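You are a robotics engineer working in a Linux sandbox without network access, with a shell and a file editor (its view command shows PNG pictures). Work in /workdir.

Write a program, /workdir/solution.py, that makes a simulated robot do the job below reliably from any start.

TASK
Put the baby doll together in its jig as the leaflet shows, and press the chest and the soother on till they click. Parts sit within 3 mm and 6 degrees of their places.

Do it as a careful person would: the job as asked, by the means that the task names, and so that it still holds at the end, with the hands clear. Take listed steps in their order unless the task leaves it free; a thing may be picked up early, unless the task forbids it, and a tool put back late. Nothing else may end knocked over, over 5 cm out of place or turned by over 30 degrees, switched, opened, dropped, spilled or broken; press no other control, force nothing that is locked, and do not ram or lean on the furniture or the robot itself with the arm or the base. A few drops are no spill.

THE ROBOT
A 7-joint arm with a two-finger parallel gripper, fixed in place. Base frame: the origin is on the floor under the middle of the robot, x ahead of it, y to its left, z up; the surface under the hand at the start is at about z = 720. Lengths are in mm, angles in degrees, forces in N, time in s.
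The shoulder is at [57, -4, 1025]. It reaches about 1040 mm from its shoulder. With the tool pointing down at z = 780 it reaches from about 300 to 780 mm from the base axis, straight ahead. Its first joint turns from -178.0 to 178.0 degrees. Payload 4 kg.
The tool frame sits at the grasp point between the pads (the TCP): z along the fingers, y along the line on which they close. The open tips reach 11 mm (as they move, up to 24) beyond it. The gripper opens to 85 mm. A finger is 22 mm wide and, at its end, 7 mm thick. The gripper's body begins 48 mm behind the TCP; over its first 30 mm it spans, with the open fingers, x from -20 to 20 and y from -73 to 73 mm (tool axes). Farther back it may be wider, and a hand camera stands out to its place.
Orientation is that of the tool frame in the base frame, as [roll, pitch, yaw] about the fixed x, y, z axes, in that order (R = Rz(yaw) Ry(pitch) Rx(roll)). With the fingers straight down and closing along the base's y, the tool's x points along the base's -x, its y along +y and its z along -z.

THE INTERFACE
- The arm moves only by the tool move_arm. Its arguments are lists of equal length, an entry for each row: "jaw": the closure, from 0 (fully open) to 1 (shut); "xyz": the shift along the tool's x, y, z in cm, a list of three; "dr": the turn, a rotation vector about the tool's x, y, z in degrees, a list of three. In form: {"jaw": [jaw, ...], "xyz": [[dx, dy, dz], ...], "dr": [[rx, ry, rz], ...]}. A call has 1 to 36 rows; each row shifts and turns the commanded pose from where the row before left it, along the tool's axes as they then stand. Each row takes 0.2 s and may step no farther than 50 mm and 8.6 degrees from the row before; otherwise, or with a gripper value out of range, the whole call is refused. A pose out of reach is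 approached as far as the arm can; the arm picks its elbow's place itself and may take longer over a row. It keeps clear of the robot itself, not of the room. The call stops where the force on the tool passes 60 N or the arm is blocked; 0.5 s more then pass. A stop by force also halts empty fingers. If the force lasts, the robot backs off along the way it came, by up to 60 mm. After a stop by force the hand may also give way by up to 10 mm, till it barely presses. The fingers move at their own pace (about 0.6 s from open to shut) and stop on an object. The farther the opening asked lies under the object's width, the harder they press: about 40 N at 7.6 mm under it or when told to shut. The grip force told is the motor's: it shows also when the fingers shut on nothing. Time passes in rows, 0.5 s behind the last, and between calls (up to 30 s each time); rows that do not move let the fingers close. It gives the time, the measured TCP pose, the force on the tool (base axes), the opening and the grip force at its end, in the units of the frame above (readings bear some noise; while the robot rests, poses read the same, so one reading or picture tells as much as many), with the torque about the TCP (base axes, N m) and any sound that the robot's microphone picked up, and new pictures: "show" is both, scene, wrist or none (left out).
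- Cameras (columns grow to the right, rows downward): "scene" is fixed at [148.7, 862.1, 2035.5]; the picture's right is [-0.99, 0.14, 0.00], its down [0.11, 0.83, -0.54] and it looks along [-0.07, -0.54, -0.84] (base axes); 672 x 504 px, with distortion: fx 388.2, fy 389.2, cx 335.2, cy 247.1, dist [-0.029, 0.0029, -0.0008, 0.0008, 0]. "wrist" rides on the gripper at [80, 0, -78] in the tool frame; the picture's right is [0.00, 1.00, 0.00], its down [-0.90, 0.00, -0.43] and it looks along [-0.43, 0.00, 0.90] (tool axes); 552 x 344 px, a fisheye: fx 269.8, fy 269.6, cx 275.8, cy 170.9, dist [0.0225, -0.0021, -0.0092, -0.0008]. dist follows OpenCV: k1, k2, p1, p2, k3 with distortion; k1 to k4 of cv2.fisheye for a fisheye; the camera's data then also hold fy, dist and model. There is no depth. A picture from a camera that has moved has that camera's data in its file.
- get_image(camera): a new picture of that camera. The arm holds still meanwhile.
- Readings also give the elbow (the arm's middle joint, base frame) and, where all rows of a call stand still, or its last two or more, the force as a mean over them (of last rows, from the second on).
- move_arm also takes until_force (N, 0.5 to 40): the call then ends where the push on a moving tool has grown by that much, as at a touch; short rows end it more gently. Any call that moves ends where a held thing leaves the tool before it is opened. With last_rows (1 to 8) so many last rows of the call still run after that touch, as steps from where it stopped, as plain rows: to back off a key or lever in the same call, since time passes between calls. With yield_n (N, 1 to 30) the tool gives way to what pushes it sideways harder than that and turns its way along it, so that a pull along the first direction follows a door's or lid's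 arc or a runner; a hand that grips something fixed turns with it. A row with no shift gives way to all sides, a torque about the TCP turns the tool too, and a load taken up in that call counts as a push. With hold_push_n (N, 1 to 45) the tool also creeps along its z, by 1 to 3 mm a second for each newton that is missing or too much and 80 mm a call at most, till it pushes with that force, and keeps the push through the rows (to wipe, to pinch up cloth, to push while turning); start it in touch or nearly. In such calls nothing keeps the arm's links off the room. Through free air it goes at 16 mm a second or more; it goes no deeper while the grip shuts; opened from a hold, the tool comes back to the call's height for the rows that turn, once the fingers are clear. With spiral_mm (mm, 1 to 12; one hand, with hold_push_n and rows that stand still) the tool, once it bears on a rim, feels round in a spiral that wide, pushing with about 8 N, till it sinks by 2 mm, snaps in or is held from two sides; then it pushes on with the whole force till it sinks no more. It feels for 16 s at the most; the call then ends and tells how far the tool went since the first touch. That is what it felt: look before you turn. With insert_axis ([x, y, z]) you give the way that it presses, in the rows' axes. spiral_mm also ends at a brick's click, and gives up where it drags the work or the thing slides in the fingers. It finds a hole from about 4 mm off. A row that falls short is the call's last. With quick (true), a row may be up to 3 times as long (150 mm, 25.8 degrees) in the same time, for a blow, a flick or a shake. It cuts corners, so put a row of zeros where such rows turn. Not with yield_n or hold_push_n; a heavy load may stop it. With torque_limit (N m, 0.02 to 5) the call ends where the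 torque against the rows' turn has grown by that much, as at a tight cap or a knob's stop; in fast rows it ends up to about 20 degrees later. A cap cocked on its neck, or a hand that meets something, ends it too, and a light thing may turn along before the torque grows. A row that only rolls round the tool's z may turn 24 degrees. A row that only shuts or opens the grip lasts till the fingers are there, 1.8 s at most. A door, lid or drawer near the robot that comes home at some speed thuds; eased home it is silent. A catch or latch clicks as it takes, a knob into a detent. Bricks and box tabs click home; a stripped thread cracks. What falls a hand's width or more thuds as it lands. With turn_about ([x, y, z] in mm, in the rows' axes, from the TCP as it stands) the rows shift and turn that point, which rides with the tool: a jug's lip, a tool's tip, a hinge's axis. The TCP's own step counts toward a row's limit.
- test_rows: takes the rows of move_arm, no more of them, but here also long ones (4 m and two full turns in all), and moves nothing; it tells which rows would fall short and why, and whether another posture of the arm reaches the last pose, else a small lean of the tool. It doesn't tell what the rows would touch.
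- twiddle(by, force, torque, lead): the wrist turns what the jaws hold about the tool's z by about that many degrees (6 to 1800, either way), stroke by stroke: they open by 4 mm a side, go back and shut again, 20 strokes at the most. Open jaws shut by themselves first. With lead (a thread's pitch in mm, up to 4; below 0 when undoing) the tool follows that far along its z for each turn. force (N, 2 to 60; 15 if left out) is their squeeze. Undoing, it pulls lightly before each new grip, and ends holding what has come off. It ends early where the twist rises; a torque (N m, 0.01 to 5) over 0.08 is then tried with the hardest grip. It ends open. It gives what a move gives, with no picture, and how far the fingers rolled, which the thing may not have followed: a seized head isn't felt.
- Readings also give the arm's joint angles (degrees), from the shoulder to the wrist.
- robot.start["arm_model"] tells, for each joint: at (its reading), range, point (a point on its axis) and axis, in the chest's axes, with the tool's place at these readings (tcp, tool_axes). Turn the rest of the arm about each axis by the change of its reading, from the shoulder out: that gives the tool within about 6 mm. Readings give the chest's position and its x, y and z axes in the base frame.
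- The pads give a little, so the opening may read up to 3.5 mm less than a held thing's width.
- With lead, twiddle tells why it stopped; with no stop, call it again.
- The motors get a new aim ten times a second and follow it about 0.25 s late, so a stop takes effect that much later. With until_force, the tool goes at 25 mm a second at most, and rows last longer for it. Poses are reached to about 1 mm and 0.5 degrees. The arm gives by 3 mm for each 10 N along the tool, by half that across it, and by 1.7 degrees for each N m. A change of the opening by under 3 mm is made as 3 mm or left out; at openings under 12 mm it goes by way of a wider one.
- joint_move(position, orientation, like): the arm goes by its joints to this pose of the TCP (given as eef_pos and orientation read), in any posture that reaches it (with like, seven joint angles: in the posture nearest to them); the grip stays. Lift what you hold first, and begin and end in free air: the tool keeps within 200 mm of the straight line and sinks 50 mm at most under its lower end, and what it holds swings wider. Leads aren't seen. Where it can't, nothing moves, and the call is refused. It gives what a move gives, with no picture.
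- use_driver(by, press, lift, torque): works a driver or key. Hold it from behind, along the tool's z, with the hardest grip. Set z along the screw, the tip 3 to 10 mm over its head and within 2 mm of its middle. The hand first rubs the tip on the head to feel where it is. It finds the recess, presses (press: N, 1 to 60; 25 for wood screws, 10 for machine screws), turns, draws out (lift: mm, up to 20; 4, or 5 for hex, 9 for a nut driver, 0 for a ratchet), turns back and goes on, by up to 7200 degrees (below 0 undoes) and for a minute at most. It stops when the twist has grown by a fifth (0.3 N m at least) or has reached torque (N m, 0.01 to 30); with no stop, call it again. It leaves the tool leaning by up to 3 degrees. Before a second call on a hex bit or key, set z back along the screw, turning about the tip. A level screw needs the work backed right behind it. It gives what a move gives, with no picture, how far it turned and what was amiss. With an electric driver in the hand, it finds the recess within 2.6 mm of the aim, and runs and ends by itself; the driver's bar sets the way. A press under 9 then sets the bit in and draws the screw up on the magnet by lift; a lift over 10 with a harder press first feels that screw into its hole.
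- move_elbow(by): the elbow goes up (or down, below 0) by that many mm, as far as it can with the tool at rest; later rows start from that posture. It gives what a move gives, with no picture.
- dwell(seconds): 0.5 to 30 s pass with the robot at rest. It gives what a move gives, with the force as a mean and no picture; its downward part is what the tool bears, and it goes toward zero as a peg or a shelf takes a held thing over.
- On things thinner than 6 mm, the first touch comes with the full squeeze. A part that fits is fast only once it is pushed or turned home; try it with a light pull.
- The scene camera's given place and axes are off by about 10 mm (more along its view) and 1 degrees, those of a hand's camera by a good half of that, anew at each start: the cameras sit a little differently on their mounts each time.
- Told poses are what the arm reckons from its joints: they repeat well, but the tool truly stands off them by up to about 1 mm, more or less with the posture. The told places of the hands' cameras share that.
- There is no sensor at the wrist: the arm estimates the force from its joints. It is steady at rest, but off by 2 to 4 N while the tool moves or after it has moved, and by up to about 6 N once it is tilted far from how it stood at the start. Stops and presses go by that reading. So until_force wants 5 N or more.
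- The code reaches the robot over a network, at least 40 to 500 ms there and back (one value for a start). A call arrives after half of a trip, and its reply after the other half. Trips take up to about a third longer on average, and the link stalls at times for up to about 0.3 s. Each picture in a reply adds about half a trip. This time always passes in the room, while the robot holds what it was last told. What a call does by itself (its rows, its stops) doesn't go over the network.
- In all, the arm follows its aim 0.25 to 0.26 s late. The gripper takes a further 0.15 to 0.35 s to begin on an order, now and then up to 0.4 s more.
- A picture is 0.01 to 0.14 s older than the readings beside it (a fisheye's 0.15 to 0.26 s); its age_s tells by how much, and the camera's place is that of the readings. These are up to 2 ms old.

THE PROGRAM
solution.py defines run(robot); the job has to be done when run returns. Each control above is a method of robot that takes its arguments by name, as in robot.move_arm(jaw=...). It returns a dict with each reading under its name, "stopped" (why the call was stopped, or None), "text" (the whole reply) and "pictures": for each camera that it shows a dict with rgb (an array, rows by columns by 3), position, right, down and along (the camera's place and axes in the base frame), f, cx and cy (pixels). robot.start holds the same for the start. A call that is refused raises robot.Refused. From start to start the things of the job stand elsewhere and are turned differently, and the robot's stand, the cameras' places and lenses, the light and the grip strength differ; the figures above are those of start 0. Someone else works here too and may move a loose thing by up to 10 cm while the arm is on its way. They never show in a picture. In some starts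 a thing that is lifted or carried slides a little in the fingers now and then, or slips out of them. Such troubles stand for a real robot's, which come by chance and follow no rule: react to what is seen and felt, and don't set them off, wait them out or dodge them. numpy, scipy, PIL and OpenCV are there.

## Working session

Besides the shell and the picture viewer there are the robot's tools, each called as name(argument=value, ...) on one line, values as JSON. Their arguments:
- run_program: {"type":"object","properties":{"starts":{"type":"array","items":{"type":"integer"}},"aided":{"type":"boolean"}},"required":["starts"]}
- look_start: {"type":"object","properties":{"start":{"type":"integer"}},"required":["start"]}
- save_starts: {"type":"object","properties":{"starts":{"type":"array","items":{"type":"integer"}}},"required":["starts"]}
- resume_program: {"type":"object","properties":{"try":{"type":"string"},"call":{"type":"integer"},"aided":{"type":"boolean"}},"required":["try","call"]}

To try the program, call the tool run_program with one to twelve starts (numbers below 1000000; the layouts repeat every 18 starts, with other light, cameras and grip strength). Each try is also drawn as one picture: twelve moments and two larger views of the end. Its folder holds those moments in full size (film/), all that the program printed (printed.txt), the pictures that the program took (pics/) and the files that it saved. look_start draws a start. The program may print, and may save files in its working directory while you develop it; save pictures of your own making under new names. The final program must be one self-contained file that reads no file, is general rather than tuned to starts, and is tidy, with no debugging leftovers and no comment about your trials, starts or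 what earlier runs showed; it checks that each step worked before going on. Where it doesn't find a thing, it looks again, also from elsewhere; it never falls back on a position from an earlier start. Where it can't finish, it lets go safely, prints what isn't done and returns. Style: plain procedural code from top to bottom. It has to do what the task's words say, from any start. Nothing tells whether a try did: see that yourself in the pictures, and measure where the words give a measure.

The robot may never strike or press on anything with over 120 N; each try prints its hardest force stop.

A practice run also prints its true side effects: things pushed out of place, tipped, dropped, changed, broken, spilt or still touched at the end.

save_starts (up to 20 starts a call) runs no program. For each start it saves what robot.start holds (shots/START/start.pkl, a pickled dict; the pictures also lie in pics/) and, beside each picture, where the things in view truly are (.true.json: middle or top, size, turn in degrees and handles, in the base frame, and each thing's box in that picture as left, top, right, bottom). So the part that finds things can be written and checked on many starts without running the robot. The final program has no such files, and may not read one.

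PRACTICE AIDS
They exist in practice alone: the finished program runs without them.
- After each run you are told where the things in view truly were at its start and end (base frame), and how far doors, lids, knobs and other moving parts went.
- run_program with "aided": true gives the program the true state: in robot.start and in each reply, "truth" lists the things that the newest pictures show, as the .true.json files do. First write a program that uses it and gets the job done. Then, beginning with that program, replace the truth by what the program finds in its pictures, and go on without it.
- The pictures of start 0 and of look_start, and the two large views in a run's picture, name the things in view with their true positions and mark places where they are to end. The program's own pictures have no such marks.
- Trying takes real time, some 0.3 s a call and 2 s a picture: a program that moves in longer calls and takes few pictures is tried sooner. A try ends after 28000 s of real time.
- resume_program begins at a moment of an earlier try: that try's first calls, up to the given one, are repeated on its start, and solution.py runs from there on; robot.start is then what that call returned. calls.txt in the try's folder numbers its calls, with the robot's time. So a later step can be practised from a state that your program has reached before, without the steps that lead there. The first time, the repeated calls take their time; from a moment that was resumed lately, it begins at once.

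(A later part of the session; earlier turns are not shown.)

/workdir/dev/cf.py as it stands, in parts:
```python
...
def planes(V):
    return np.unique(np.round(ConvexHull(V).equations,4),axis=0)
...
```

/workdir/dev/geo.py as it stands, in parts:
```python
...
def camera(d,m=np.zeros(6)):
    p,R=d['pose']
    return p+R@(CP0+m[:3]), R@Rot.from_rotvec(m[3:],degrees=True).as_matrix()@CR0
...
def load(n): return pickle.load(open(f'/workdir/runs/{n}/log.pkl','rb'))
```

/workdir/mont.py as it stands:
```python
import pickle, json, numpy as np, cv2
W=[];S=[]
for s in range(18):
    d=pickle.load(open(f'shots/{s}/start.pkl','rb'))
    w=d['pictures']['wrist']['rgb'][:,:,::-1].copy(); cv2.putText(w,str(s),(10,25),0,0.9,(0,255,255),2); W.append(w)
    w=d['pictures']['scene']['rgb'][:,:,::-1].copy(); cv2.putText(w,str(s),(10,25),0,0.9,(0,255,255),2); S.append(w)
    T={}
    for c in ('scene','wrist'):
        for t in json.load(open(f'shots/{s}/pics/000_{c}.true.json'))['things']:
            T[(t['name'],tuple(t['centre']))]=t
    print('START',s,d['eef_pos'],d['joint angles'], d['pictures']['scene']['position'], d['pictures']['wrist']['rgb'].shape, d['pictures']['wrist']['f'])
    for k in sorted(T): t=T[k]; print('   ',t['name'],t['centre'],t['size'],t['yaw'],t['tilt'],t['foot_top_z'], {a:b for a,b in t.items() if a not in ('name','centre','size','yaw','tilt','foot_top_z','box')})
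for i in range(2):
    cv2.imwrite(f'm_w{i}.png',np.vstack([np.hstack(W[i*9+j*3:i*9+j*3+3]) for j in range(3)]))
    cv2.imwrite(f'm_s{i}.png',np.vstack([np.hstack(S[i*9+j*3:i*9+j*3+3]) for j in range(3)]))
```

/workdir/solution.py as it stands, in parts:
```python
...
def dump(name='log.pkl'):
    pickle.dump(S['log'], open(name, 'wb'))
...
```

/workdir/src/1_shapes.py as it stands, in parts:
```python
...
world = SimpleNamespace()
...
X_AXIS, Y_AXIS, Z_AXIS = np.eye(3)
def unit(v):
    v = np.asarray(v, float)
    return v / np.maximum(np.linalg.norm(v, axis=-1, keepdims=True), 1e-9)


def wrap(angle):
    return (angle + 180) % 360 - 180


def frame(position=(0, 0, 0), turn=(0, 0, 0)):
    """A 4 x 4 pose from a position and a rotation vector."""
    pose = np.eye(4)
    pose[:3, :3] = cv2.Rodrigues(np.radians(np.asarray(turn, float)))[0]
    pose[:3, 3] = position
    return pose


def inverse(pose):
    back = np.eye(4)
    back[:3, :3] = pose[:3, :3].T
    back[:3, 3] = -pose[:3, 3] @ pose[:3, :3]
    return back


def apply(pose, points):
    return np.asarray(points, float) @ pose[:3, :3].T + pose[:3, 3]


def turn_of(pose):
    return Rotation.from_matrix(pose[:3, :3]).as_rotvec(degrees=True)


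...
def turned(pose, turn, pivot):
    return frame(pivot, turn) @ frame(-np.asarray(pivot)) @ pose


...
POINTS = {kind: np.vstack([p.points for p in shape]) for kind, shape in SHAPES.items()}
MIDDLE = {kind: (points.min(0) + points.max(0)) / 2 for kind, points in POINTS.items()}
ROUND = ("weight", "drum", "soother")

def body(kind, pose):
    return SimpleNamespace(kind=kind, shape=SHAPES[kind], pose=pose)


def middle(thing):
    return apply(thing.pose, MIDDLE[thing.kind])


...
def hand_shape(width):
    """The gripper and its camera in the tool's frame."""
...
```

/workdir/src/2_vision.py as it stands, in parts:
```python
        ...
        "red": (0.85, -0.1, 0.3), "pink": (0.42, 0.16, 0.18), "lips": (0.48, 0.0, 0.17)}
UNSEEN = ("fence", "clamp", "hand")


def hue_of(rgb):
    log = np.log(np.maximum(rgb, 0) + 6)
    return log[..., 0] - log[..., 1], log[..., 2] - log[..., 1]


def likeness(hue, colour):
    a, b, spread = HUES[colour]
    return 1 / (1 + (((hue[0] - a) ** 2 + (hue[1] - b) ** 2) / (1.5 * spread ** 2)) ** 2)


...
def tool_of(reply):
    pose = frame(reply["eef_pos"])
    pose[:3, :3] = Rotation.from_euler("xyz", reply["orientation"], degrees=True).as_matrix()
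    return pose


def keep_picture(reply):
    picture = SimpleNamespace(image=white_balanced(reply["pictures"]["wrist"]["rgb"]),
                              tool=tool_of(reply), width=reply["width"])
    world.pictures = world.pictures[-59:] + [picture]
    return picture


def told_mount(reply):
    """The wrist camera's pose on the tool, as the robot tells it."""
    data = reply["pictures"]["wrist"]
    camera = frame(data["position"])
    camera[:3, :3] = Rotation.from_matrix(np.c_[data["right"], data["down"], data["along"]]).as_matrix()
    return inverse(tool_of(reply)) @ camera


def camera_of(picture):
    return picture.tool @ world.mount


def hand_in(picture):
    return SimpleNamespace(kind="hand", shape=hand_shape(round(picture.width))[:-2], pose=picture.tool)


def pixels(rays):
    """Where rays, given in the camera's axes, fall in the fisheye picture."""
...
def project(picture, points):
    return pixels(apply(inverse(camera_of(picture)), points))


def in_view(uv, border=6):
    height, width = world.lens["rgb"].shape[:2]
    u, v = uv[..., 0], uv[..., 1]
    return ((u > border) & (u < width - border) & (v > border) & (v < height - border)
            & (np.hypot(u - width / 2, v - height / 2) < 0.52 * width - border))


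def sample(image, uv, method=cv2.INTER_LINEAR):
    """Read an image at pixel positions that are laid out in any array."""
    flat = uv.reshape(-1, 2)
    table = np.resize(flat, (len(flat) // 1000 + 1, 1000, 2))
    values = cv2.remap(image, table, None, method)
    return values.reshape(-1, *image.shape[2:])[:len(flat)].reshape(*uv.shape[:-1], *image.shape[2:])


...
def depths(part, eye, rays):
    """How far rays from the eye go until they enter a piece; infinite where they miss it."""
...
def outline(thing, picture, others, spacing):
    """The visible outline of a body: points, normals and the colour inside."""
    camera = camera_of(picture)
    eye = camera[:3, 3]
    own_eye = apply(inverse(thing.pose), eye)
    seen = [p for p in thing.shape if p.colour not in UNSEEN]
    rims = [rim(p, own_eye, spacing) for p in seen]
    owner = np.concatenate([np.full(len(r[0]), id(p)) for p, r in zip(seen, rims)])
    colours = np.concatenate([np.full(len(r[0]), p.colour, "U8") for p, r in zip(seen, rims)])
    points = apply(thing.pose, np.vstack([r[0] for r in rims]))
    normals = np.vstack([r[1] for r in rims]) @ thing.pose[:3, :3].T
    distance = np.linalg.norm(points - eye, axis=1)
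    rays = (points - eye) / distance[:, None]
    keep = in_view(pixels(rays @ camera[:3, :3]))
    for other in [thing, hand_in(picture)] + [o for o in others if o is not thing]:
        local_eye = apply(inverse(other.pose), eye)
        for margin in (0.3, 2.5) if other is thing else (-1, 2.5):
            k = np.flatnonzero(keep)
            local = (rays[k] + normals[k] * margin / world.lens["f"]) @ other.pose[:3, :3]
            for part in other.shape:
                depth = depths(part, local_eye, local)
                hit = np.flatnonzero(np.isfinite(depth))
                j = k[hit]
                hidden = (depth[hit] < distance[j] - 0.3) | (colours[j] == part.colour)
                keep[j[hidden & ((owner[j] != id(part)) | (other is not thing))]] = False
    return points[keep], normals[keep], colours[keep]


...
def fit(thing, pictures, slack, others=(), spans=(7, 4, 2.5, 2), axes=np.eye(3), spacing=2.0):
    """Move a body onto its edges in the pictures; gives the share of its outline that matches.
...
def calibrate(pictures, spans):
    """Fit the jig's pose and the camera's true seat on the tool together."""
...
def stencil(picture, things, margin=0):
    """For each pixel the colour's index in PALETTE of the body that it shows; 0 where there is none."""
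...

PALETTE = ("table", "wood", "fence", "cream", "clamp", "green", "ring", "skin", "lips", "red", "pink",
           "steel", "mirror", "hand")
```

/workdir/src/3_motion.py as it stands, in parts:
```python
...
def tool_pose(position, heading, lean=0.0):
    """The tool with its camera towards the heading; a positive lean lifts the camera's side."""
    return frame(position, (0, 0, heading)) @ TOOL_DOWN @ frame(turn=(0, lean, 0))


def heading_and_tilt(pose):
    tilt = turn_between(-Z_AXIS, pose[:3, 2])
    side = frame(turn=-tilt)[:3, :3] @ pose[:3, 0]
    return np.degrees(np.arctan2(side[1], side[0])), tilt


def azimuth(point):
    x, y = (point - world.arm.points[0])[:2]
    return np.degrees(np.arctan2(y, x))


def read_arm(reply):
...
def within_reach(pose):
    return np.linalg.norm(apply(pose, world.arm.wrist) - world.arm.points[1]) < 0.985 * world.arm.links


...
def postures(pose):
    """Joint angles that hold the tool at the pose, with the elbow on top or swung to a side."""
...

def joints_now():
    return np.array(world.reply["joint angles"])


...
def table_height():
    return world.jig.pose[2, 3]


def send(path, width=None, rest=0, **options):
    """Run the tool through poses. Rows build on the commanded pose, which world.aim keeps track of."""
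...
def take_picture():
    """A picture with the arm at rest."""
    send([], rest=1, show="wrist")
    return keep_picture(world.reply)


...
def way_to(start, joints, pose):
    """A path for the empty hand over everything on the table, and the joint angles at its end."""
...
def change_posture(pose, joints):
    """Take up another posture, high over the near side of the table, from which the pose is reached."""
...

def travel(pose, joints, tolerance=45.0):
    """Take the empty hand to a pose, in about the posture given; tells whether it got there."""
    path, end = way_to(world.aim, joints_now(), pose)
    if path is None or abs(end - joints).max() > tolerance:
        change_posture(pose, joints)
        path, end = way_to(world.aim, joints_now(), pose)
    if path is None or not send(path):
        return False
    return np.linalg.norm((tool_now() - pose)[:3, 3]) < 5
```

View /workdir/start0/pics/000_scene.png

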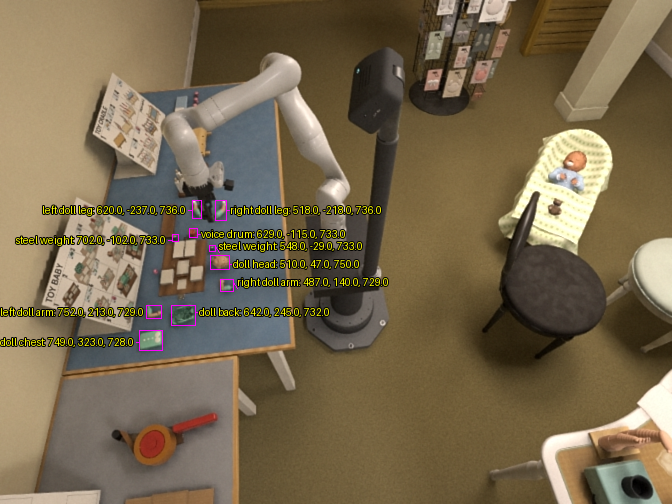

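View /workdir/start0/pics/000_wrist.png

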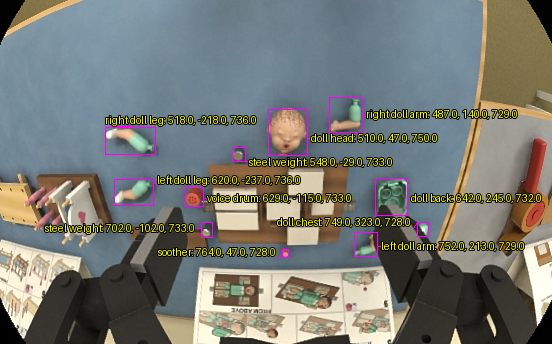

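```bash
cd /workdir && cat dev/view.py dev/geo.py dev/base.py dev/e4.py; python3 -c "
import pickle,json
d=pickle.load(open('shots/0/start.pkl','rb'))
print(d.keys())
print({k:v for k,v in d['pictures']['wrist'].items() if k!='rgb'})
print({k:v for k,v in d['pictures']['scene'].items() if k!='rgb'})
print(d['arm_model'])
print(open('shots/0/pics/000_scene.true.json').read()[:1500])
"
```

```text
import pickle,sys,cv2,numpy as np
def mont(ims,cols,name,fx=1.0):
    ims=[cv2.resize(i,None,fx=fx,fy=fx,interpolation=cv2.INTER_CUBIC) for i in ims]
    h=max(i.shape[0] for i in ims); w=max(i.shape[1] for i in ims)
    ims=[cv2.copyMakeBorder(i,0,h-i.shape[0],0,w-i.shape[1],0) for i in ims]
    while len(ims)%cols: ims.append(np.zeros_like(ims[0]))
    cv2.imwrite(name,np.vstack([np.hstack(ims[i:i+cols]) for i in range(0,len(ims),cols)]))
import numpy as np, cv2, pickle
from scipy.spatial.transform import Rotation as Rot
from base import *
from view import mont
K=np.array([269.8,269.6,275.8,170.9]); D=np.array([0.0225,-0.0021,-0.0092,-0.0008])
def fish(X):
    r=np.hypot(X[...,0],X[...,1])+1e-9; th=np.arctan2(r,X[...,2]); t2=th*th
    d=th*(1+t2*(D[0]+t2*(D[1]+t2*(D[2]+t2*D[3]))))/r
    return np.stack([K[0]*X[...,0]*d+K[2],K[1]*X[...,1]*d+K[3]],-1)
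def unfish(uv):
    uv=np.asarray(uv,float); x=(uv[...,0]-K[2])/K[0]; y=(uv[...,1]-K[3])/K[1]; d=np.hypot(x,y)+1e-9; th=d.copy()
    for _ in range(12):
        t2=th*th; th=d/(1+t2*(D[0]+t2*(D[1]+t2*(D[2]+t2*D[3]))))
    return np.stack([np.sin(th)*x/d,np.sin(th)*y/d,np.cos(th)],-1)
u,_,v=np.linalg.svd(CAM_R); CR0=u@v; CP0=np.array([77.5,0,-79.])
def camera(d,m=np.zeros(6)):
    p,R=d['pose']
    return p+R@(CP0+m[:3]), R@Rot.from_rotvec(m[3:],degrees=True).as_matrix()@CR0
def proj(d,X,m=np.zeros(6)):
    c,Rc=camera(d,m); return fish((X-c)@Rc)
def crop(d,X,half,m=np.zeros(6),n=400):
    """undistorted view centred on X; half = half width in mm"""
    c,Rc=camera(d,m); a=X-c; dist=np.linalg.norm(a); a/=dist
    r=-Rc[:,0]; r=r-a*(r@a); r/=np.linalg.norm(r); dn=np.cross(a,r)
    g=(np.arange(n)-(n-1)/2)/(n/2)*half
    P=X+g[None,:,None]*r+g[:,None,None]*dn
    uv=fish((P-c)@Rc).astype(np.float32)
    return cv2.remap(d['rgb'][:,:,::-1].copy(),uv[...,0],uv[...,1],cv2.INTER_LANCZOS4),(c,a,r,dn,dist,n/2/half,n)
def cropuv(P,info):
    c,a,r,dn,dist,s,n=info; Q=P-c; k=dist/(Q@a)*s
    return np.stack([(Q@r)*k+(n-1)/2,(Q@dn)*k+(n-1)/2],-1)
def load(n): return pickle.load(open(f'/workdir/runs/{n}/log.pkl','rb'))
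import numpy as np, cv2, pickle, time
from scipy.spatial.transform import Rotation as Rot

CAM_P = np.array([80.0, 0.0, -78.0])
CAM_R = np.array([[0, 1, 0], [-0.902, 0, -0.4317], [-0.4317, 0, 0.902]]).T
DOWN = np.array([[-1.0, 0, 0], [0, 1, 0], [0, 0, -1]])

def rz(a):
    return Rot.from_euler('z', a, degrees=True).as_matrix()
def ry(a):
    return Rot.from_euler('y', a, degrees=True).as_matrix()
def rot(axis, a):
    axis = np.array(axis, float)
    return Rot.from_rotvec(axis / np.linalg.norm(axis) * a, degrees=True).as_matrix()
def pose(r):
    return np.array(r['eef_pos'], float), Rot.from_euler('xyz', r['orientation'], degrees=True).as_matrix()
def wrap(a): return (a + 180) % 360 - 180
S = {}
def init(robot):
    S['robot'] = robot; S['r'] = robot.start; S['jaw'] = 0.0; S['log'] = []
def yaw_of(R):
    """heading of camera side (tool x) after taking the tilt out"""
    z = R[:, 2]; ax = np.cross(z, [0, 0, -1.0]); s = np.linalg.norm(ax)
    T = np.eye(3) if s < 1e-9 else Rot.from_rotvec(ax / s * np.arctan2(s, -z[2])).as_matrix()
    x = T @ R[:, 0]
    return np.degrees(np.arctan2(x[1], x[0])), Rot.from_matrix(T.T).as_rotvec()
def toolR(yaw, tilt=(0, 0, 0)):
    return Rot.from_rotvec(tilt).as_matrix() @ rz(yaw - 180) @ DOWN
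def az(p): return np.degrees(np.arctan2(p[1], p[0] - 60))
def reach(p, R): return np.linalg.norm(p - 309.6 * R[:, 2] - [60, 0, 1025])
def go(p, R, jaw=None, show=None, step=40.0, rest=0, quiet=False, **kw):
    if jaw is not None: S['jaw'] = jaw
    p = np.array(p, float)
    p0, R0 = pose(S['r'])
    y0, t0 = yaw_of(R0); y1, t1 = yaw_of(R)
    j7 = S['r']['joint angles'][6]
    f0 = wrap(y0 - az(p0)); f0 = j7 + wrap(f0 - j7)
    f1 = wrap(y1 - az(p))
    dy = f1 - f0 + az(p) - az(p0)
    if abs(dy) > 330 and abs(f1) > 165: dy = wrap(dy)
    n = max(1, int(np.ceil(max(np.linalg.norm(p - p0) / step, (abs(dy) + np.degrees(np.linalg.norm(t1 - t0))) / 8.0))))
    rs = []; Ra = R0
    for i in range(1, n + 1):
        Rb = toolR(y0 + dy * i / n, t0 + (t1 - t0) * i / n)
        rs.append(((Ra.T @ (p - p0) / n / 10).tolist(), Rot.from_matrix(Ra.T @ Rb).as_rotvec(degrees=True).tolist())); Ra = Rb
    rs += [([0,0,0],[0,0,0])]*rest
    while rs:
        c, rs = rs[:36], rs[36:]
        a = dict(jaw=[S['jaw']] * len(c), xyz=[x[0] for x in c], dr=[x[1] for x in c], **kw)
        if show and not rs: a['show'] = show
        S['r'] = S['robot'].move_arm(**a)
        if S['r']['stopped']: print('STOP', S['r']['stopped']); break
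    p1, R1 = pose(S['r'])
    if not quiet: print('go', np.round(p), 'yaw', round(y1), 'rch', round(reach(p,R)), 'err', np.round(p1 - p, 1), np.round(np.degrees(Rot.from_matrix(R1.T @ R).magnitude()), 2), 'F', S['r']['wrist_force'], 'j', np.round(S['r']['joint angles']).astype(int), 't', S['r']['time_s'])
    return S['r']
def snap(tag, cam='wrist'):
    r = S['robot'].get_image(camera=cam)
    d = dict(r['pictures'][cam]); d['tag'] = tag; d['pose'] = pose(S['r']); d['truth'] = r.get('truth'); d['width'] = S['r']['width']; d['q'] = S['r']['joint angles']
    S['log'].append(d)
    return d
def dump(name='log.pkl'):
    pickle.dump(S['log'], open(name, 'wb'))
def view(target, yaw, ang, dist, lean=0.0):
    """tool pose with the camera on the side 'yaw' of the target, seeing it 'ang' from the vertical; lean>0 lifts the camera side"""
    R = toolR(yaw) @ ry(lean)
    c = np.array(target, float) + dist * (rz(yaw) @ [np.sin(np.radians(ang)), 0, np.cos(np.radians(ang))])
    return c - R @ CAM_P, R
def step(d, n=1, rest=1, **kw):
    p0, R0 = pose(S['r'])
    r = S['r'] = S['robot'].move_arm(jaw=[S['jaw']]*(n+rest), xyz=[(R0.T@np.array(d)/10/n).tolist()]*n+[[0,0,0]]*rest, dr=[[0,0,0]]*(n+rest), **kw)
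    print('step', d, kw, 'moved', np.round(pose(r)[0]-p0,1), 'at', r['eef_pos'], r['orientation'], 'F', r['wrist_force'], r['stopped'], 'w', r['width'], r['time_s'])
    return r
def run(robot):
    init(robot)
    go([560,-130,770], toolR(90), jaw=1.0, rest=2)
    for i in range(3): step([0,0,0])
    for i in range(4): step([0.3,0,0])
    for i in range(4): step([0,-0.5,0])
    for i in range(3): step([0,0,-3])
    for i in range(3): step([-1,1,0])
    print(step([0,0,-25],n=10,rest=0,until_force=5)['text'])
    step([0,0,0],rest=2); step([0,0,0],rest=2)
    step([0,0,-1]); step([0,0,-1]); step([0,0,-3]);  step([0,0,0],rest=2); step([0,0,10])
    print(step([0,0,-12],n=12,rest=0,until_force=5)['text'])
    print(step([0,0,0],n=8,rest=0,hold_push_n=40)['text'])
    step([0,0,0],rest=2); step([0,0,10]); step([0,0,0],rest=2)
    go([560,-130,900], toolR(90))
    r=S['r']=robot.joint_move(position=[600,100,900],orientation=[180,0,-60],like=[10,45,0,70,0,60,-70]); print(r['text'])
    r=S['r']=robot.joint_move(position=[600,100,900],orientation=[180,0,120],like=[10,45,0,70,0,60,110]); print(r['eef_pos'],r['orientation'],r['joint angles'],r['time_s'])
    r=S['r']=robot.joint_move(position=[600,100,900],orientation=[180,0,-130],like=[30,50,40,70,-30,60,-130]); print(r['eef_pos'],r['orientation'],r['joint angles'],r['time_s'])
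    print(robot.test_rows(jaw=[1],xyz=[[0,0,5]],dr=[[0,0,100]]))
dict_keys(['stopped', 'text', 'time_s', 'eef_pos', 'orientation', 'wrist_force', 'wrist_torque', 'width', 'grasp_force', 'joint angles', 'elbow', 'chest position', 'chest axes', 'pictures', 'arm_model'])
{'position': array([ 379.3,   33.4, 1128.4]), 'right': array([0.0012, 1.    , 0.0013]), 'down': array([ 0.9021, -0.0017,  0.4317]), 'along': array([ 4.317e-01,  6.000e-04, -9.021e-01]), 'f': 269.8, 'cx': 275.8, 'cy': 170.9, 'fy': 269.6, 'dist': array([ 0.0225, -0.0021, -0.0092, -0.0008]), 'model': 'fisheye', 'age_s': 0.178}
{'position': array([ 148.7,  862.1, 2035.5]), 'right': array([-0.9908,  0.1354,  0.    ]), 'down': array([ 0.1138,  0.8328, -0.5418]), 'along': array([-0.0733, -0.5368, -0.8405]), 'f': 388.2, 'cx': 335.2, 'cy': 247.1, 'fy': 389.2, 'dist': array([-0.029 ,  0.0029, -0.0008,  0.0008,  0.    ]), 'model': 'radial', 'age_s': 0.106}
{'at': [-38.66, 23.81, -63.05, 89.29, 21.39, 80.1, 153.85], 'range': [[-175.0, 175.0], [-126.0, 126.0], [-175.0, 175.0], [2.0, 145.0], [-175.0, 175.0], [-117.0, 117.0], [-175.0, 175.0]], 'point': [[60.0, 0.0, -128.4], [56.6, -4.2, 0.0], [119.0, -62.2, 192.5], [183.0, -109.8, 387.3], [365.1, -13.8, 353.8], [458.7, 32.3, 335.6], [458.7, 32.6, 168.2]], 'axis': [[0.0, 0.0, 1.0], [0.6247, 0.7809, 0.0], [-0.3152, 0.2522, -0.9149], [-0.3538, 0.8633, 0.3598], [-0.8844, -0.434, 0.1716], [-0.4404, 0.8978, 0.0005], [-0.0001, -0.0006, 1.0]], 'slides': [False, False, False, False, False, False, False], 'tcp': [458.7, 32.7, 26.1], 'tool_axes': [[-1.0, 0.0003, -0.0001], [0.0003, 1.0, 0.0006], [0.0001, 0.0006, -1.0]]}
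{"time_s": 0.0, "things": [{"name": "doll back", "centre": [642.0, 245.0, 732.0], "size": [76.0, 58.0, 24.0], "yaw": -168.0, "tilt": 0, "foot_top_z": [720.0, 744.0], "box": [171, 305, 195, 325]}, {"name": "right doll leg", "centre": [518.0, -218.0, 736.0], "size": [88.0, 35.0, 31.0], "yaw": -106.0, "tilt": 0, "foot_top_z": [720.0, 751.0], "box": [215, 200, 226, 220]}, {"name": "right doll arm", "centre": [487.0, 140.0, 729.0], "size": [50.0, 52.0, 18.0], "yaw": 92.0, "tilt": 0, "foot_top_z": [720.0, 738.0], "box": [220, 279, 233, 291]}, {"name": "left doll leg", "centre": [620.0, -237.0, 736.0], "size": [88.0, 35.0, 31.0], "yaw": -77.0, "tilt": 0, "foot_top_z": [720.0, 751.0], "box": [192, 200, 201, 218]}, {"name": "left doll arm", "centre": [752.0, 213.0, 729.0], "size": [50.0, 52.0, 18.0], "yaw": 17.0, "tilt": 0, "foot_top_z": [720.0, 738.0], "box": [146, 305, 161, 318]}, {"name": "doll head", "centre": [510.0, 47.0, 750.0], "size": [74.0, 59.0, 59.0], "yaw": -9.0, "tilt": 0, "foot_top_z": [720.0, 779.0], "box": [210, 255, 229, 269]}, {"name": "steel weight", "centre": [702.0, -102.0, 733.0], "size": [16.0, 16.0, 26.0], "yaw": -128.0, "tilt": 0, "foot_top_z": [720.0, 746.0], "box": [172, 234, 178, 241]}, {"name": "steel weight", "centre": [548.0, -29.0, 733.0], "size": [16.0, 16.0, 26.0], "yaw": 104.0, "tilt": 0, "foot_top_z": [720.0, 746.0], "box": [209, 245, 215, 251]}, {"name": "voice drum", "centre": [629.0, -115.0, 733.0], "size": [26.0, 26.0, 26.0], "yaw": -13.0, "til
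```

```bash
cd /workdir && rm -f m_*.png v?.png mont.py && cat > src/4_space.py <<'EOF'


# -------------------------------------------------------------- free space

UNSEEN_CELL, UNSEEN_COUNT, UNSEEN_TOP = 10.0, 120, 300.0


def plane(centre, count, cell):
    """A level, square grid of points with count cells on each side of the centre."""
    steps = np.arange(-count, count + 1) * cell
    return np.stack([*np.meshgrid(steps, steps), np.zeros((len(steps),) * 2)], -1) + centre


def relief(thing, cell):
    """A body from straight above: a grid of surface points and their colours' indices in PALETTE."""
    grid = plane(middle(thing), int((RADIUS[thing.kind] + 12) / cell), cell)
    eye = middle(thing) + (0, 0, 1e4)
    rays = unit(grid.reshape(-1, 3) - eye)
    own_eye, own_rays = apply(inverse(thing.pose), eye), rays @ thing.pose[:3, :3]
    depth = np.array([depths(part, own_eye, own_rays) for part in thing.shape]).reshape(-1, *grid.shape[:2])
    hit = np.isfinite(depth.min(0))
    grid[..., 2] = np.where(hit, eye[2] + depth.min(0) * rays[:, 2].reshape(hit.shape), -1e3)
    return grid, np.array([PALETTE.index(part.colour) for part in thing.shape])[depth.argmin(0)] * hit


@lru_cache(maxsize=60)
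def crest(kind, pose):
    """Points on a body's upper side: dense along its edges, sparse between them."""
    grid, colours = relief(body(kind, np.reshape(pose, (4, 4))), 1.0)
    height = grid[..., 2].astype(np.float32)
    keep = height - cv2.erode(height, np.ones((3, 3))) > 2
    keep[::4, ::4] = True
    return grid[keep & (colours > 0)]


def obstacles(things):
    return np.vstack([crest(thing.kind, tuple(thing.pose.flat)) for thing in things])


def everything(but=None):
    return [world.jig] + [part for part in world.parts if part is not but]


def corners(shape, pose):
    return apply(pose, np.vstack([part.points for part in shape]))


def clearance(shape, pose, cloud, least=12.0):
    """The gap between a shape and a cloud of obstacle points; negative where they overlap."""
    local = apply(inverse(pose), cloud[abs(cloud - pose[:3, 3])[:, :2].max(1) < 170])
    for part in shape:
        low, high = part.points.min(0) - least, part.points.max(0) + least
        near = local[((local > low) & (local < high)).all(1)]
        if len(near):
            least = min(least, (near @ part.planes[:, :3].T + part.planes[:, 3]).max(1).min())
    return least


def map_free_space():
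    """Lower the map of unseen space wherever the new pictures show the table through it."""
    grid = plane((0, 0, table_height()), UNSEEN_COUNT, UNSEEN_CELL)
    for picture in world.pictures:
        if not picture.mapped:
            picture.mapped = True
            clear = (shares(picture)["table"] > 0.5) | (stencil(picture, everything(), 4) > 0)
            clear = cv2.erode(np.uint8(clear & ~hidden_by_hand(picture)), np.ones((3, 3)))
            for height in (0, 15, 35, 60, 90, 130, 180, 240):
                cells = world.unseen > height
                uv = project(picture, grid[cells] + (0, 0, height))
                cells[cells] = in_view(uv) & (sample(clear, uv, cv2.INTER_NEAREST) > 0)
                world.unseen[cells] = height


def unseen_height(points):
    """How high things that are not known may stand at these places."""
    cells = np.clip(np.round(points[..., :2] / UNSEEN_CELL).astype(int) + UNSEEN_COUNT, 0, 2 * UNSEEN_COUNT)
    return world.unseen[cells[..., 1], cells[..., 0]]


def blind_share(pose, width):
    """The share of the hand's corners that come near space which has not been seen free."""
    points = np.vstack([apply(pose, part.points[::len(part.points) // 8]) for part in hand_shape(width)])
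    around = points + 12 * np.vstack([np.eye(3)[:2], -np.eye(3)[:2]])[:, None]
    return np.mean(unseen_height(around) > points[:, 2] - table_height())
EOF
python3 - <<'EOF'
import re
p='/workdir/src/1_shapes.py'; s=open(p).read()
s=s.replace('''ROUND = ("weight"''','''RADIUS = {kind: np.linalg.norm(points - MIDDLE[kind], axis=1).max() for kind, points in POINTS.items()}
ROUND = ("weight"''')
open(p,'w').write(s)
p='/workdir/src/2_vision.py'; s=open(p).read()
s=s.replace('''UNSEEN = ("fence", "clamp", "hand")
''','''PALETTE = ("table", "wood", "fence", "cream", "clamp", "green", "ring", "skin", "lips", "red", "pink",
           "steel", "mirror", "hand")
UNFITTED = ("fence", "clamp", "hand")
''').replace("not in UNSEEN","not in UNFITTED")
s=s[:s.rindex('\n\nPALETTE')]
s=s.replace('''tool=tool_of(reply), width=reply["width"])''','''tool=tool_of(reply), width=reply["width"], mapped=False)''')
s+='''

def hidden_by_hand(picture):
    return stencil(picture, [hand_in(picture)], 4) > 0


def shares(picture):
    """For each colour, how likely each pixel is to show it."""
    hue = hue_of(cv2.GaussianBlur(picture.image, (0, 0), 0.7))
    likes = {colour: likeness(hue, colour) for colour in ("table", "green", "skin", "wood", "cream", "red", "pink")}
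    total = sum(like ** 2 for like in likes.values()) + 0.03
    return {colour: np.float32(like ** 2 / total) for colour, like in likes.items()}
'''
open(p,'w').write(s)
EOF
cat > src/5_looking.py <<'EOF'


# ----------------------------------------------------------------- looking

def outward(point):
    return unit((point - world.arm.points[0]) * (1, 1, 0))


def view_poses(eye, target, heading):
    """Tool poses with the camera at the eye that show the target well, each with a cost."""
    joints, now = joints_now(), heading_and_tilt(world.aim)[0]
    for side, lean in product(range(-180, 180, 15), (0, 12, 25, 38, -12)):
        pose = tool_pose((0, 0, 0), side, lean)
        pose[:3, 3] = eye - apply(pose, world.mount[:3, 3])
        u, v = pixels(apply(inverse(pose @ world.mount), target)) - (world.lens["cx"], world.lens["cy"] - 25)
        if abs(u) < 130 and abs(v) < 75 and within_reach(pose):
            roll = wrap(side - azimuth(pose[:3, 3]))
            turn = abs(roll - joints[6]) / 3 if heading is None else abs(wrap(side - heading)) * 2
            yield (np.hypot(u / 2, v) + abs(lean) + turn + 2 * max(abs(roll) - 150, 0)
                   + abs(wrap(side - now)) / 10), pose


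def look(target, offset, heading=None, blind=300):
    """Take a picture of the target from about this offset; None if the arm cannot get there."""
    map_free_space()
    cloud, hand = obstacles(everything()), hand_shape(85)
    for inward in range(0, 300, 40):
        eye = target + offset - inward * outward(target)
        options = [(cost + blind * blind_share(pose, 85), pose) for cost, pose in view_poses(eye, target, heading)
                   if corners(hand, pose)[:, 2].min() > table_height() + 35]
        options = [o for o in sorted(options, key=lambda o: o[0]) if clearance(hand, o[1], cloud) >= 12]
        for _, pose in options[:12]:
            joints = way_to(world.aim, joints_now(), pose)[1]
            joints = next(postures(pose), None) if joints is None or awkward(joints) else joints
            if joints is not None and travel(pose, joints, 85):
                return take_picture()
    return None


def overhead_map(pictures, layers, grid):
    """Merge layers of the pictures on a level grid, trusting near and steep views the most."""
    total, weights = 0, 1e-9
    for picture, layer in zip(pictures, layers):
        offsets = camera_of(picture)[:3, 3] - grid
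        uv = project(picture, grid)
        weight = (offsets[..., 2] / np.linalg.norm(offsets, axis=-1)) ** 8 * (200 / offsets[..., 2]) ** 2
        weight *= in_view(uv) & (sample(np.uint8(hidden_by_hand(picture)), uv, cv2.INTER_NEAREST) == 0)
        total, weights = total + sample(layer, uv) * weight[..., None], weights + weight[..., None]
    return np.float32(total / weights)


def rotated(image, yaw):
    size = len(image)
    return cv2.warpAffine(np.float32(image), cv2.getRotationMatrix2D((size // 2,) * 2, -yaw, 1), (size, size))


def match(maps, masks, yaws):
    """For each yaw and place, how well masks of a body's colours agree with maps of those colours."""
    scores = []
    for yaw in yaws:
        terms = [cv2.filter2D(layer, -1, rotated(mask, yaw) / mask.sum(), borderType=cv2.BORDER_CONSTANT)
                 for layer, mask in zip(maps, masks)]
        scores.append(np.prod(np.maximum(terms, 0.02), axis=0) ** (1 / len(terms)))
    return np.array(scores)


def surround(inside, cell):
    distance = cv2.distanceTransform(np.uint8(~inside), cv2.DIST_L2, 3) * cell
    return (distance > 3.5) & (distance < 11)


def find_jig(pictures):
    """Place the jig where the pictures agree best with it; gives that agreement."""
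    grid = plane((0, 0, table_height() + 10), 250, 4.0)
    colours = relief(body("jig", frame()), 4.0)[1]
    names = ("wood", "cream", "table")
    maps = overhead_map(pictures, [np.dstack([shares(p)[n] for n in names]) for p in pictures], grid)
    masks = [colours == PALETTE.index("wood"), colours == PALETTE.index("cream"), surround(colours > 0, 4.0)]
    yaws = range(0, 360, 5)
    scores = match(cv2.split(maps), masks, yaws)
    turn, row, column = np.unravel_index(scores.argmax(), scores.shape)
    world.jig.pose = frame((*grid[row, column, :2], table_height()), (0, 0, yaws[turn])) @ frame(MIDDLE["jig"] * (-1, -1, 0))
    return scores.max()


def locate_jig():
    """Find the jig, and from views all round it the true seat of the camera."""
    ahead = np.array((*world.aim[:2, 3], table_height()))
    for bearing in (0, 35, -35, 70, -70):
        target = turned(frame(ahead + 130 * outward(ahead)), (0, 0, bearing), world.arm.points[0])[:3, 3]
        look(target, (0, 0, 400) - 60 * outward(target), blind=0)
        if find_jig(world.pictures) < 0.5:
            continue
        fit(world.jig, world.pictures[-1:], (20, 20, 0.1, 0.01, 0.01, 5), spans=(12, 8, 4))
        centre, views = middle(world.jig), []
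        for side, away, height in ((0, 20, 290), (70, 110, 230), (140, 30, 200), (-70, 30, 200), (-140, 120, 230)):
            heading = azimuth(centre) + side
            views.append(look(centre, apply(frame(turn=(0, 0, heading)), (away, 0, height)), heading, blind=0))
        if calibrate([view for view in views if view], (16, 12, 8, 5, 3, 2, 2)) > 0.45:
            for picture in world.pictures:
                picture.mapped = False
            world.unseen[:] = UNSEEN_TOP
            return True
    return False


def survey(spots, height=290):
    """Look down on spots, given as (out, to the side) from the jig as the robot sees it."""
    centre = middle(world.jig)
    for out, side in spots:
        target = centre + out * outward(centre) + side * np.cross(Z_AXIS, outward(centre))
        look(target, (0, 0, height), blind=0)


SPOTS = ((-150, -270), (60, -290), (-170, 0), (-150, 280), (60, 200), (60, 390))
EOF
python3 - <<'EOF'
p='/workdir/src/3_motion.py'; s=open(p).read()
s=s.replace('''def travel(pose, joints, tolerance=45.0):
    """Take the empty hand to a pose, in about the posture given; tells whether it got there."""
    path, end = way_to(world.aim, joints_now(), pose)
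    if path is None or abs(end - joints).max() > tolerance:
        change_posture(pose, joints)
        path, end = way_to(world.aim, joints_now(), pose)
    if path is None or not send(path):''','''def travel(pose, joints, width):
    """Take the empty hand to a pose, in about the posture given; tells whether it got there."""
    path, end = way_to(world.aim, joints_now(), pose)
    if path is None or abs(end - joints).max() > 15:
        change_posture(pose, joints)
        path, end = way_to(world.aim, joints_now(), pose)
    if path is None or not send(path[:2]) or not send(path[2:], width):''')
s=s.replace('''def joints_now():''','''def awkward(joints):
    """Whether the elbow has swung far to a side or the wrist has flipped."""
    return abs(joints[2]) > 75 or abs(joints[4]) > 100


def joints_now():''')
open(p,'w').write(s)
EOF
cat > src/9_run.py <<'EOF'


def begin(robot):
    start = robot.start
    world.robot, world.reply, world.aim, world.jaw = robot, start, tool_of(start), 0.0
    world.arm, world.lens, world.mount = read_arm(start), start["pictures"]["wrist"], told_mount(start)
    world.table_hue = np.array((-0.17, 0.14))
    world.unseen = np.full((2 * UNSEEN_COUNT + 1,) * 2, UNSEEN_TOP)
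    world.jig, world.parts, world.pictures = body("jig", frame((0, 0, 720))), [], []
    keep_picture(start)


def run(robot):
    begin(robot)
    print(locate_jig(), world.jig.pose[:3, 3].round(1), world.mount[:3, 3].round(1))
    survey(SPOTS)
EOF
cat > dev/rec.py <<'EOF'


# ---- dev only: recorder
import pickle as _pk, time as _tm, traceback as _tb
_LOG = []
_keep, _run = keep_picture, run


def keep_picture(reply):
    pic = _keep(reply)
    _LOG.append(dict(rgb=reply["pictures"]["wrist"]["rgb"], tool=pic.tool.copy(), width=pic.width, q=reply["joint angles"], t=reply["time_s"],
                     truth=reply.get("truth"), mount=world.mount.copy(), jig=world.jig.pose.copy(),
                     parts=[(p.kind, p.pose.copy()) for p in world.parts], by=[f.name for f in _tb.extract_stack()[-6:-1]]))
    pic.index = len(_LOG) - 1
    return pic


def run(robot):
    t0 = _tm.process_time()
    try:
        _run(robot)
    finally:
        print("cpu", round(_tm.process_time() - t0), "sim", world.reply["time_s"], "pics", len(_LOG))
        _pk.dump(dict(log=_LOG, start={k: v for k, v in robot.start.items()}, mount=world.mount, jig=world.jig.pose,
                      parts=[(p.kind, p.pose) for p in world.parts]), open("log.pkl", "wb"))
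EOF
cat > dev/build.sh <<'EOF'
#!/bin/bash
# usage: build.sh [extra dev files...]
cd /workdir; cat src/*.py > dev/sol.py; cat src/*.py "$@" > solution.py; python3 -m py_compile solution.py && wc -l solution.py
EOF
chmod +x dev/build.sh; dev/build.sh dev/rec.py
cat > dev/t2.py <<'EOF'
import pickle,time,numpy as np,sys
from types import SimpleNamespace as NS
import sol
from sol import *
for s in range(18):
    st=pickle.load(open(f'/workdir/shots/{s}/start.pkl','rb'))
    begin(NS(start=st)); t=time.time()
    sc=find_jig(world.pictures)
    print(s,round(float(sc),2),world.jig.pose[:3,3].round(),turn_of(world.jig.pose).round(),world.table_hue.round(2),round(time.time()-t,1),st['eef_pos'])
EOF
cd dev && python3 t2.py
```

```text
1000 solution.py
0 0.75 [640.  44. 720.] [ -0.  -0. -90.] [-0.16  0.09] 2.3 [458.7, 32.4, 1050.8]
1 0.48 [660. -60. 720.] [ -0.  -0. -90.] [-0.15  0.05] 2.3 [439.4, 319.1, 1049.6]
2 0.62 [652. 192. 720.] [ -0.  -0. -90.] [-0.19  0.12] 2.3 [500.4, -212.1, 1003.7]
3 0.59 [652.  56. 720.] [ -0.  -0. -90.] [-0.14  0.11] 2.3 [477.5, 259.5, 998.0]
4 0.77 [648.  40. 720.] [ -0.  -0. -90.] [-0.11  0.05] 2.3 [543.0, -12.1, 996.1]
5 0.64 [668.  96. 720.] [ -0.  -0. -90.] [-0.2   0.12] 2.3 [455.4, 63.6, 1031.0]
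6 0.6 [660. 188. 720.] [ -0.  -0. -90.] [-0.18  0.13] 2.3 [433.7, 75.8, 1069.4]
7 0.7 [652.  36. 720.] [ -0.  -0. -90.] [-0.17  0.14] 2.3 [456.8, -56.0, 1068.7]
8 0.38 [536. 359. 720.] [ 0.  0. 10.] [-0.2   0.13] 2.3 [325.0, 324.9, 1022.8]
9 0.3 [437. 483. 720.] [ 0.  0. 35.] [-0.17  0.14] 2.3 [437.7, 301.8, 1006.4]
10 0.34 [536. 469. 720.] [ 0.  0. -5.] [-0.16  0.12] 2.3 [352.5, 326.3, 998.3]
11 0.53 [652.  96. 720.] [ -0.  -0. -90.] [-0.13  0.09] 2.3 [445.8, -112.2, 1040.0]
12 0.7 [656. 140. 720.] [ -0.  -0. -90.] [-0.14  0.08] 2.3 [451.9, 85.0, 1044.5]
13 0.72 [656. -52. 720.] [ -0.  -0. -90.] [-0.18  0.19] 2.3 [543.6, -8.8, 975.9]
14 0.54 [700. 184. 720.] [ -0.  -0. -90.] [-0.14  0.1 ] 2.3 [525.6, -139.6, 967.7]
15 0.64 [656.  40. 720.] [ -0.  -0. -90.] [-0.13  0.08] 2.4 [469.3, 210.6, 1048.2]
16 0.71 [656. 148. 720.] [ -0.  -0. -90.] [-0.11  0.1 ] 2.4 [454.3, 71.3, 1048.8]
17 0.72 [ 594. -318.  720.] [  -0.   -0. -135.] [-0.1   0.06] 2.3 [543.6, -2.2, 983.5]
```

run_program(starts=[0,9,17], aided=true)

```text
start 0: the program ran to its end; ended at 76 s after 36 calls; force stops 0; side effects: none; picture: runs/007_start0/film.png
truly, at the start (base frame, mm): doll back middle [642.0, 245.0, 732.0], turned -168.0 degrees; right doll leg middle [518.0, -218.0, 736.0], turned -106.0 degrees; right doll arm middle [487.0, 140.0, 729.0], turned 92.0 degrees; left doll leg middle [620.0, -237.0, 736.0], turned -77.0 degrees; left doll arm middle [752.0, 213.0, 729.0], turned 17.0 degrees; doll head middle [510.0, 47.0, 750.0], turned -9.0 degrees; steel weight middle [702.0, -102.0, 733.0], turned -128.0 degrees; steel weight middle [548.0, -29.0, 733.0], turned 104.0 degrees; voice drum middle [629.0, -115.0, 733.0], turned -13.0 degrees; doll chest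 middle [749.0, 323.0, 728.0], turned 7.0 degrees; soother middle [764.0, 47.0, 728.0], turned -167.0 degrees
truly, at the end (base frame, mm): doll back middle [642.0, 245.0, 732.0], turned -168.0 degrees; right doll leg middle [518.0, -218.0, 736.0], turned -106.0 degrees; right doll arm middle [487.0, 140.0, 729.0], turned 92.0 degrees; left doll leg middle [620.0, -237.0, 736.0], turned -77.0 degrees; left doll arm middle [752.0, 213.0, 729.0], turned 17.0 degrees; doll head middle [510.0, 47.0, 750.0], turned -9.0 degrees; steel weight middle [702.0, -102.0, 733.0], turned -128.0 degrees; steel weight middle [548.0, -29.0, 733.0], turned 104.0 degrees; voice drum middle [629.0, -115.0, 733.0], turned -13.0 degrees; doll chest middle [749.0, 323.0, 728.0], turned 7.0 degrees; soother middle [764.0, 47.0, 728.0], turned -167.0 degrees; red tape gun middle [652.0, 654.0, 749.0], turned 10.0 degrees
True [658.1  43.2 720.3] [ 69.8  -1.4 -81.2]
cpu 4 sim 75.4 pics 13

start 9: the program ran to its end; ended at 75 s after 33 calls; force stops 0; side effects: none; picture: runs/007_start9/film.png
truly, at the start (base frame, mm): doll back middle [532.0, 381.0, 732.0], turned 34.0 degrees; right doll leg middle [457.0, -170.0, 736.0], turned 16.0 degrees; right doll arm middle [741.0, 324.0, 729.0], turned 85.0 degrees; left doll leg middle [615.0, -142.0, 736.0], turned -64.0 degrees; left doll arm middle [550.0, 64.0, 729.0], turned 114.0 degrees; doll head middle [502.0, -24.0, 750.0], turned -10.0 degrees; steel weight middle [478.0, 65.0, 733.0], turned 104.0 degrees; steel weight middle [821.0, -204.0, 733.0], turned -84.0 degrees; voice drum middle [780.0, 85.0, 733.0], turned 126.0 degrees; doll chest middle [405.0, 173.0, 728.0], turned 31.0 degrees;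 soother middle [589.0, 6.0, 734.0], turned 93.0 degrees
truly, at the end (base frame, mm): doll back middle [532.0, 381.0, 732.0], turned 34.0 degrees; right doll leg middle [457.0, -170.0, 736.0], turned 16.0 degrees; right doll arm middle [741.0, 324.0, 729.0], turned 85.0 degrees; left doll leg middle [615.0, -142.0, 736.0], turned -64.0 degrees; left doll arm middle [550.0, 64.0, 729.0], turned 114.0 degrees; doll head middle [502.0, -24.0, 750.0], turned -10.0 degrees; voice drum middle [780.0, 85.0, 733.0], turned 126.0 degrees; doll chest middle [405.0, 173.0, 728.0], turned 31.0 degrees
truly, parts that move: brown carton back bottom flap turns from 90 (shut) to 0 (open) degrees: 0 at the start, 0 to 0 on the way, 0 at the end; brown carton right bottom flap turns from 90 (shut) to 0 (open) degrees: -0 at the start, -0 to -0 on the way, -0 at the end
False [420.7 484.6 720. ] [ 76.9   1.2 -79.3]
cpu 15 sim 75.0 pics 12

start 17: the program ran to its end; ended at 67 s after 36 calls; force stops 0; side effects: none; picture: runs/007_start17/film.png
truly, at the start (base frame, mm): doll back middle [741.0, -160.0, 732.0], turned 131.0 degrees; right doll leg middle [429.0, -238.0, 736.0], turned -41.0 degrees; right doll arm middle [910.0, -215.0, 729.0], turned 127.0 degrees; left doll leg middle [383.0, -509.0, 736.0], turned -165.0 degrees; left doll arm middle [762.0, -304.0, 729.0], turned -69.0 degrees; doll head middle [670.0, 16.0, 750.0], turned 104.0 degrees; steel weight middle [305.0, -399.0, 733.0], turned 60.0 degrees; steel weight middle [646.0, -323.0, 745.0], turned 168.0 degrees; voice drum middle [429.0, -332.0, 733.0], turned 76.0 degrees; doll chest middle [607.0, -87.0, 728.0], turned -176.0 degrees; soother middle [372.0, -367.0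, 728.0], turned 28.0 degrees
truly, at the end (base frame, mm): doll back middle [741.0, -160.0, 732.0], turned 131.0 degrees; right doll leg middle [429.0, -238.0, 736.0], turned -41.0 degrees; right doll arm middle [910.0, -215.0, 729.0], turned 127.0 degrees; left doll leg middle [383.0, -509.0, 736.0], turned -165.0 degrees; left doll arm middle [762.0, -304.0, 729.0], turned -69.0 degrees; doll head middle [670.0, 16.0, 750.0], turned 104.0 degrees; steel weight middle [305.0, -399.0, 733.0], turned 60.0 degrees; steel weight middle [646.0, -323.0, 745.0], turned 168.0 degrees; voice drum middle [429.0, -332.0, 733.0], turned 76.0 degrees; doll chest middle [607.0, -87.0, 728.0], turned -176.0 degrees; soother middle [372.0, -367.0, 728.0], turned 28.0 degrees; red tape gun middle [1030.0, 107.0, 749.0], turned -35.0 degrees
True [ 601.9 -329.   719.2] [ 80.5   3.4 -84.4]
cpu 5 sim 67.0 pics 13
```

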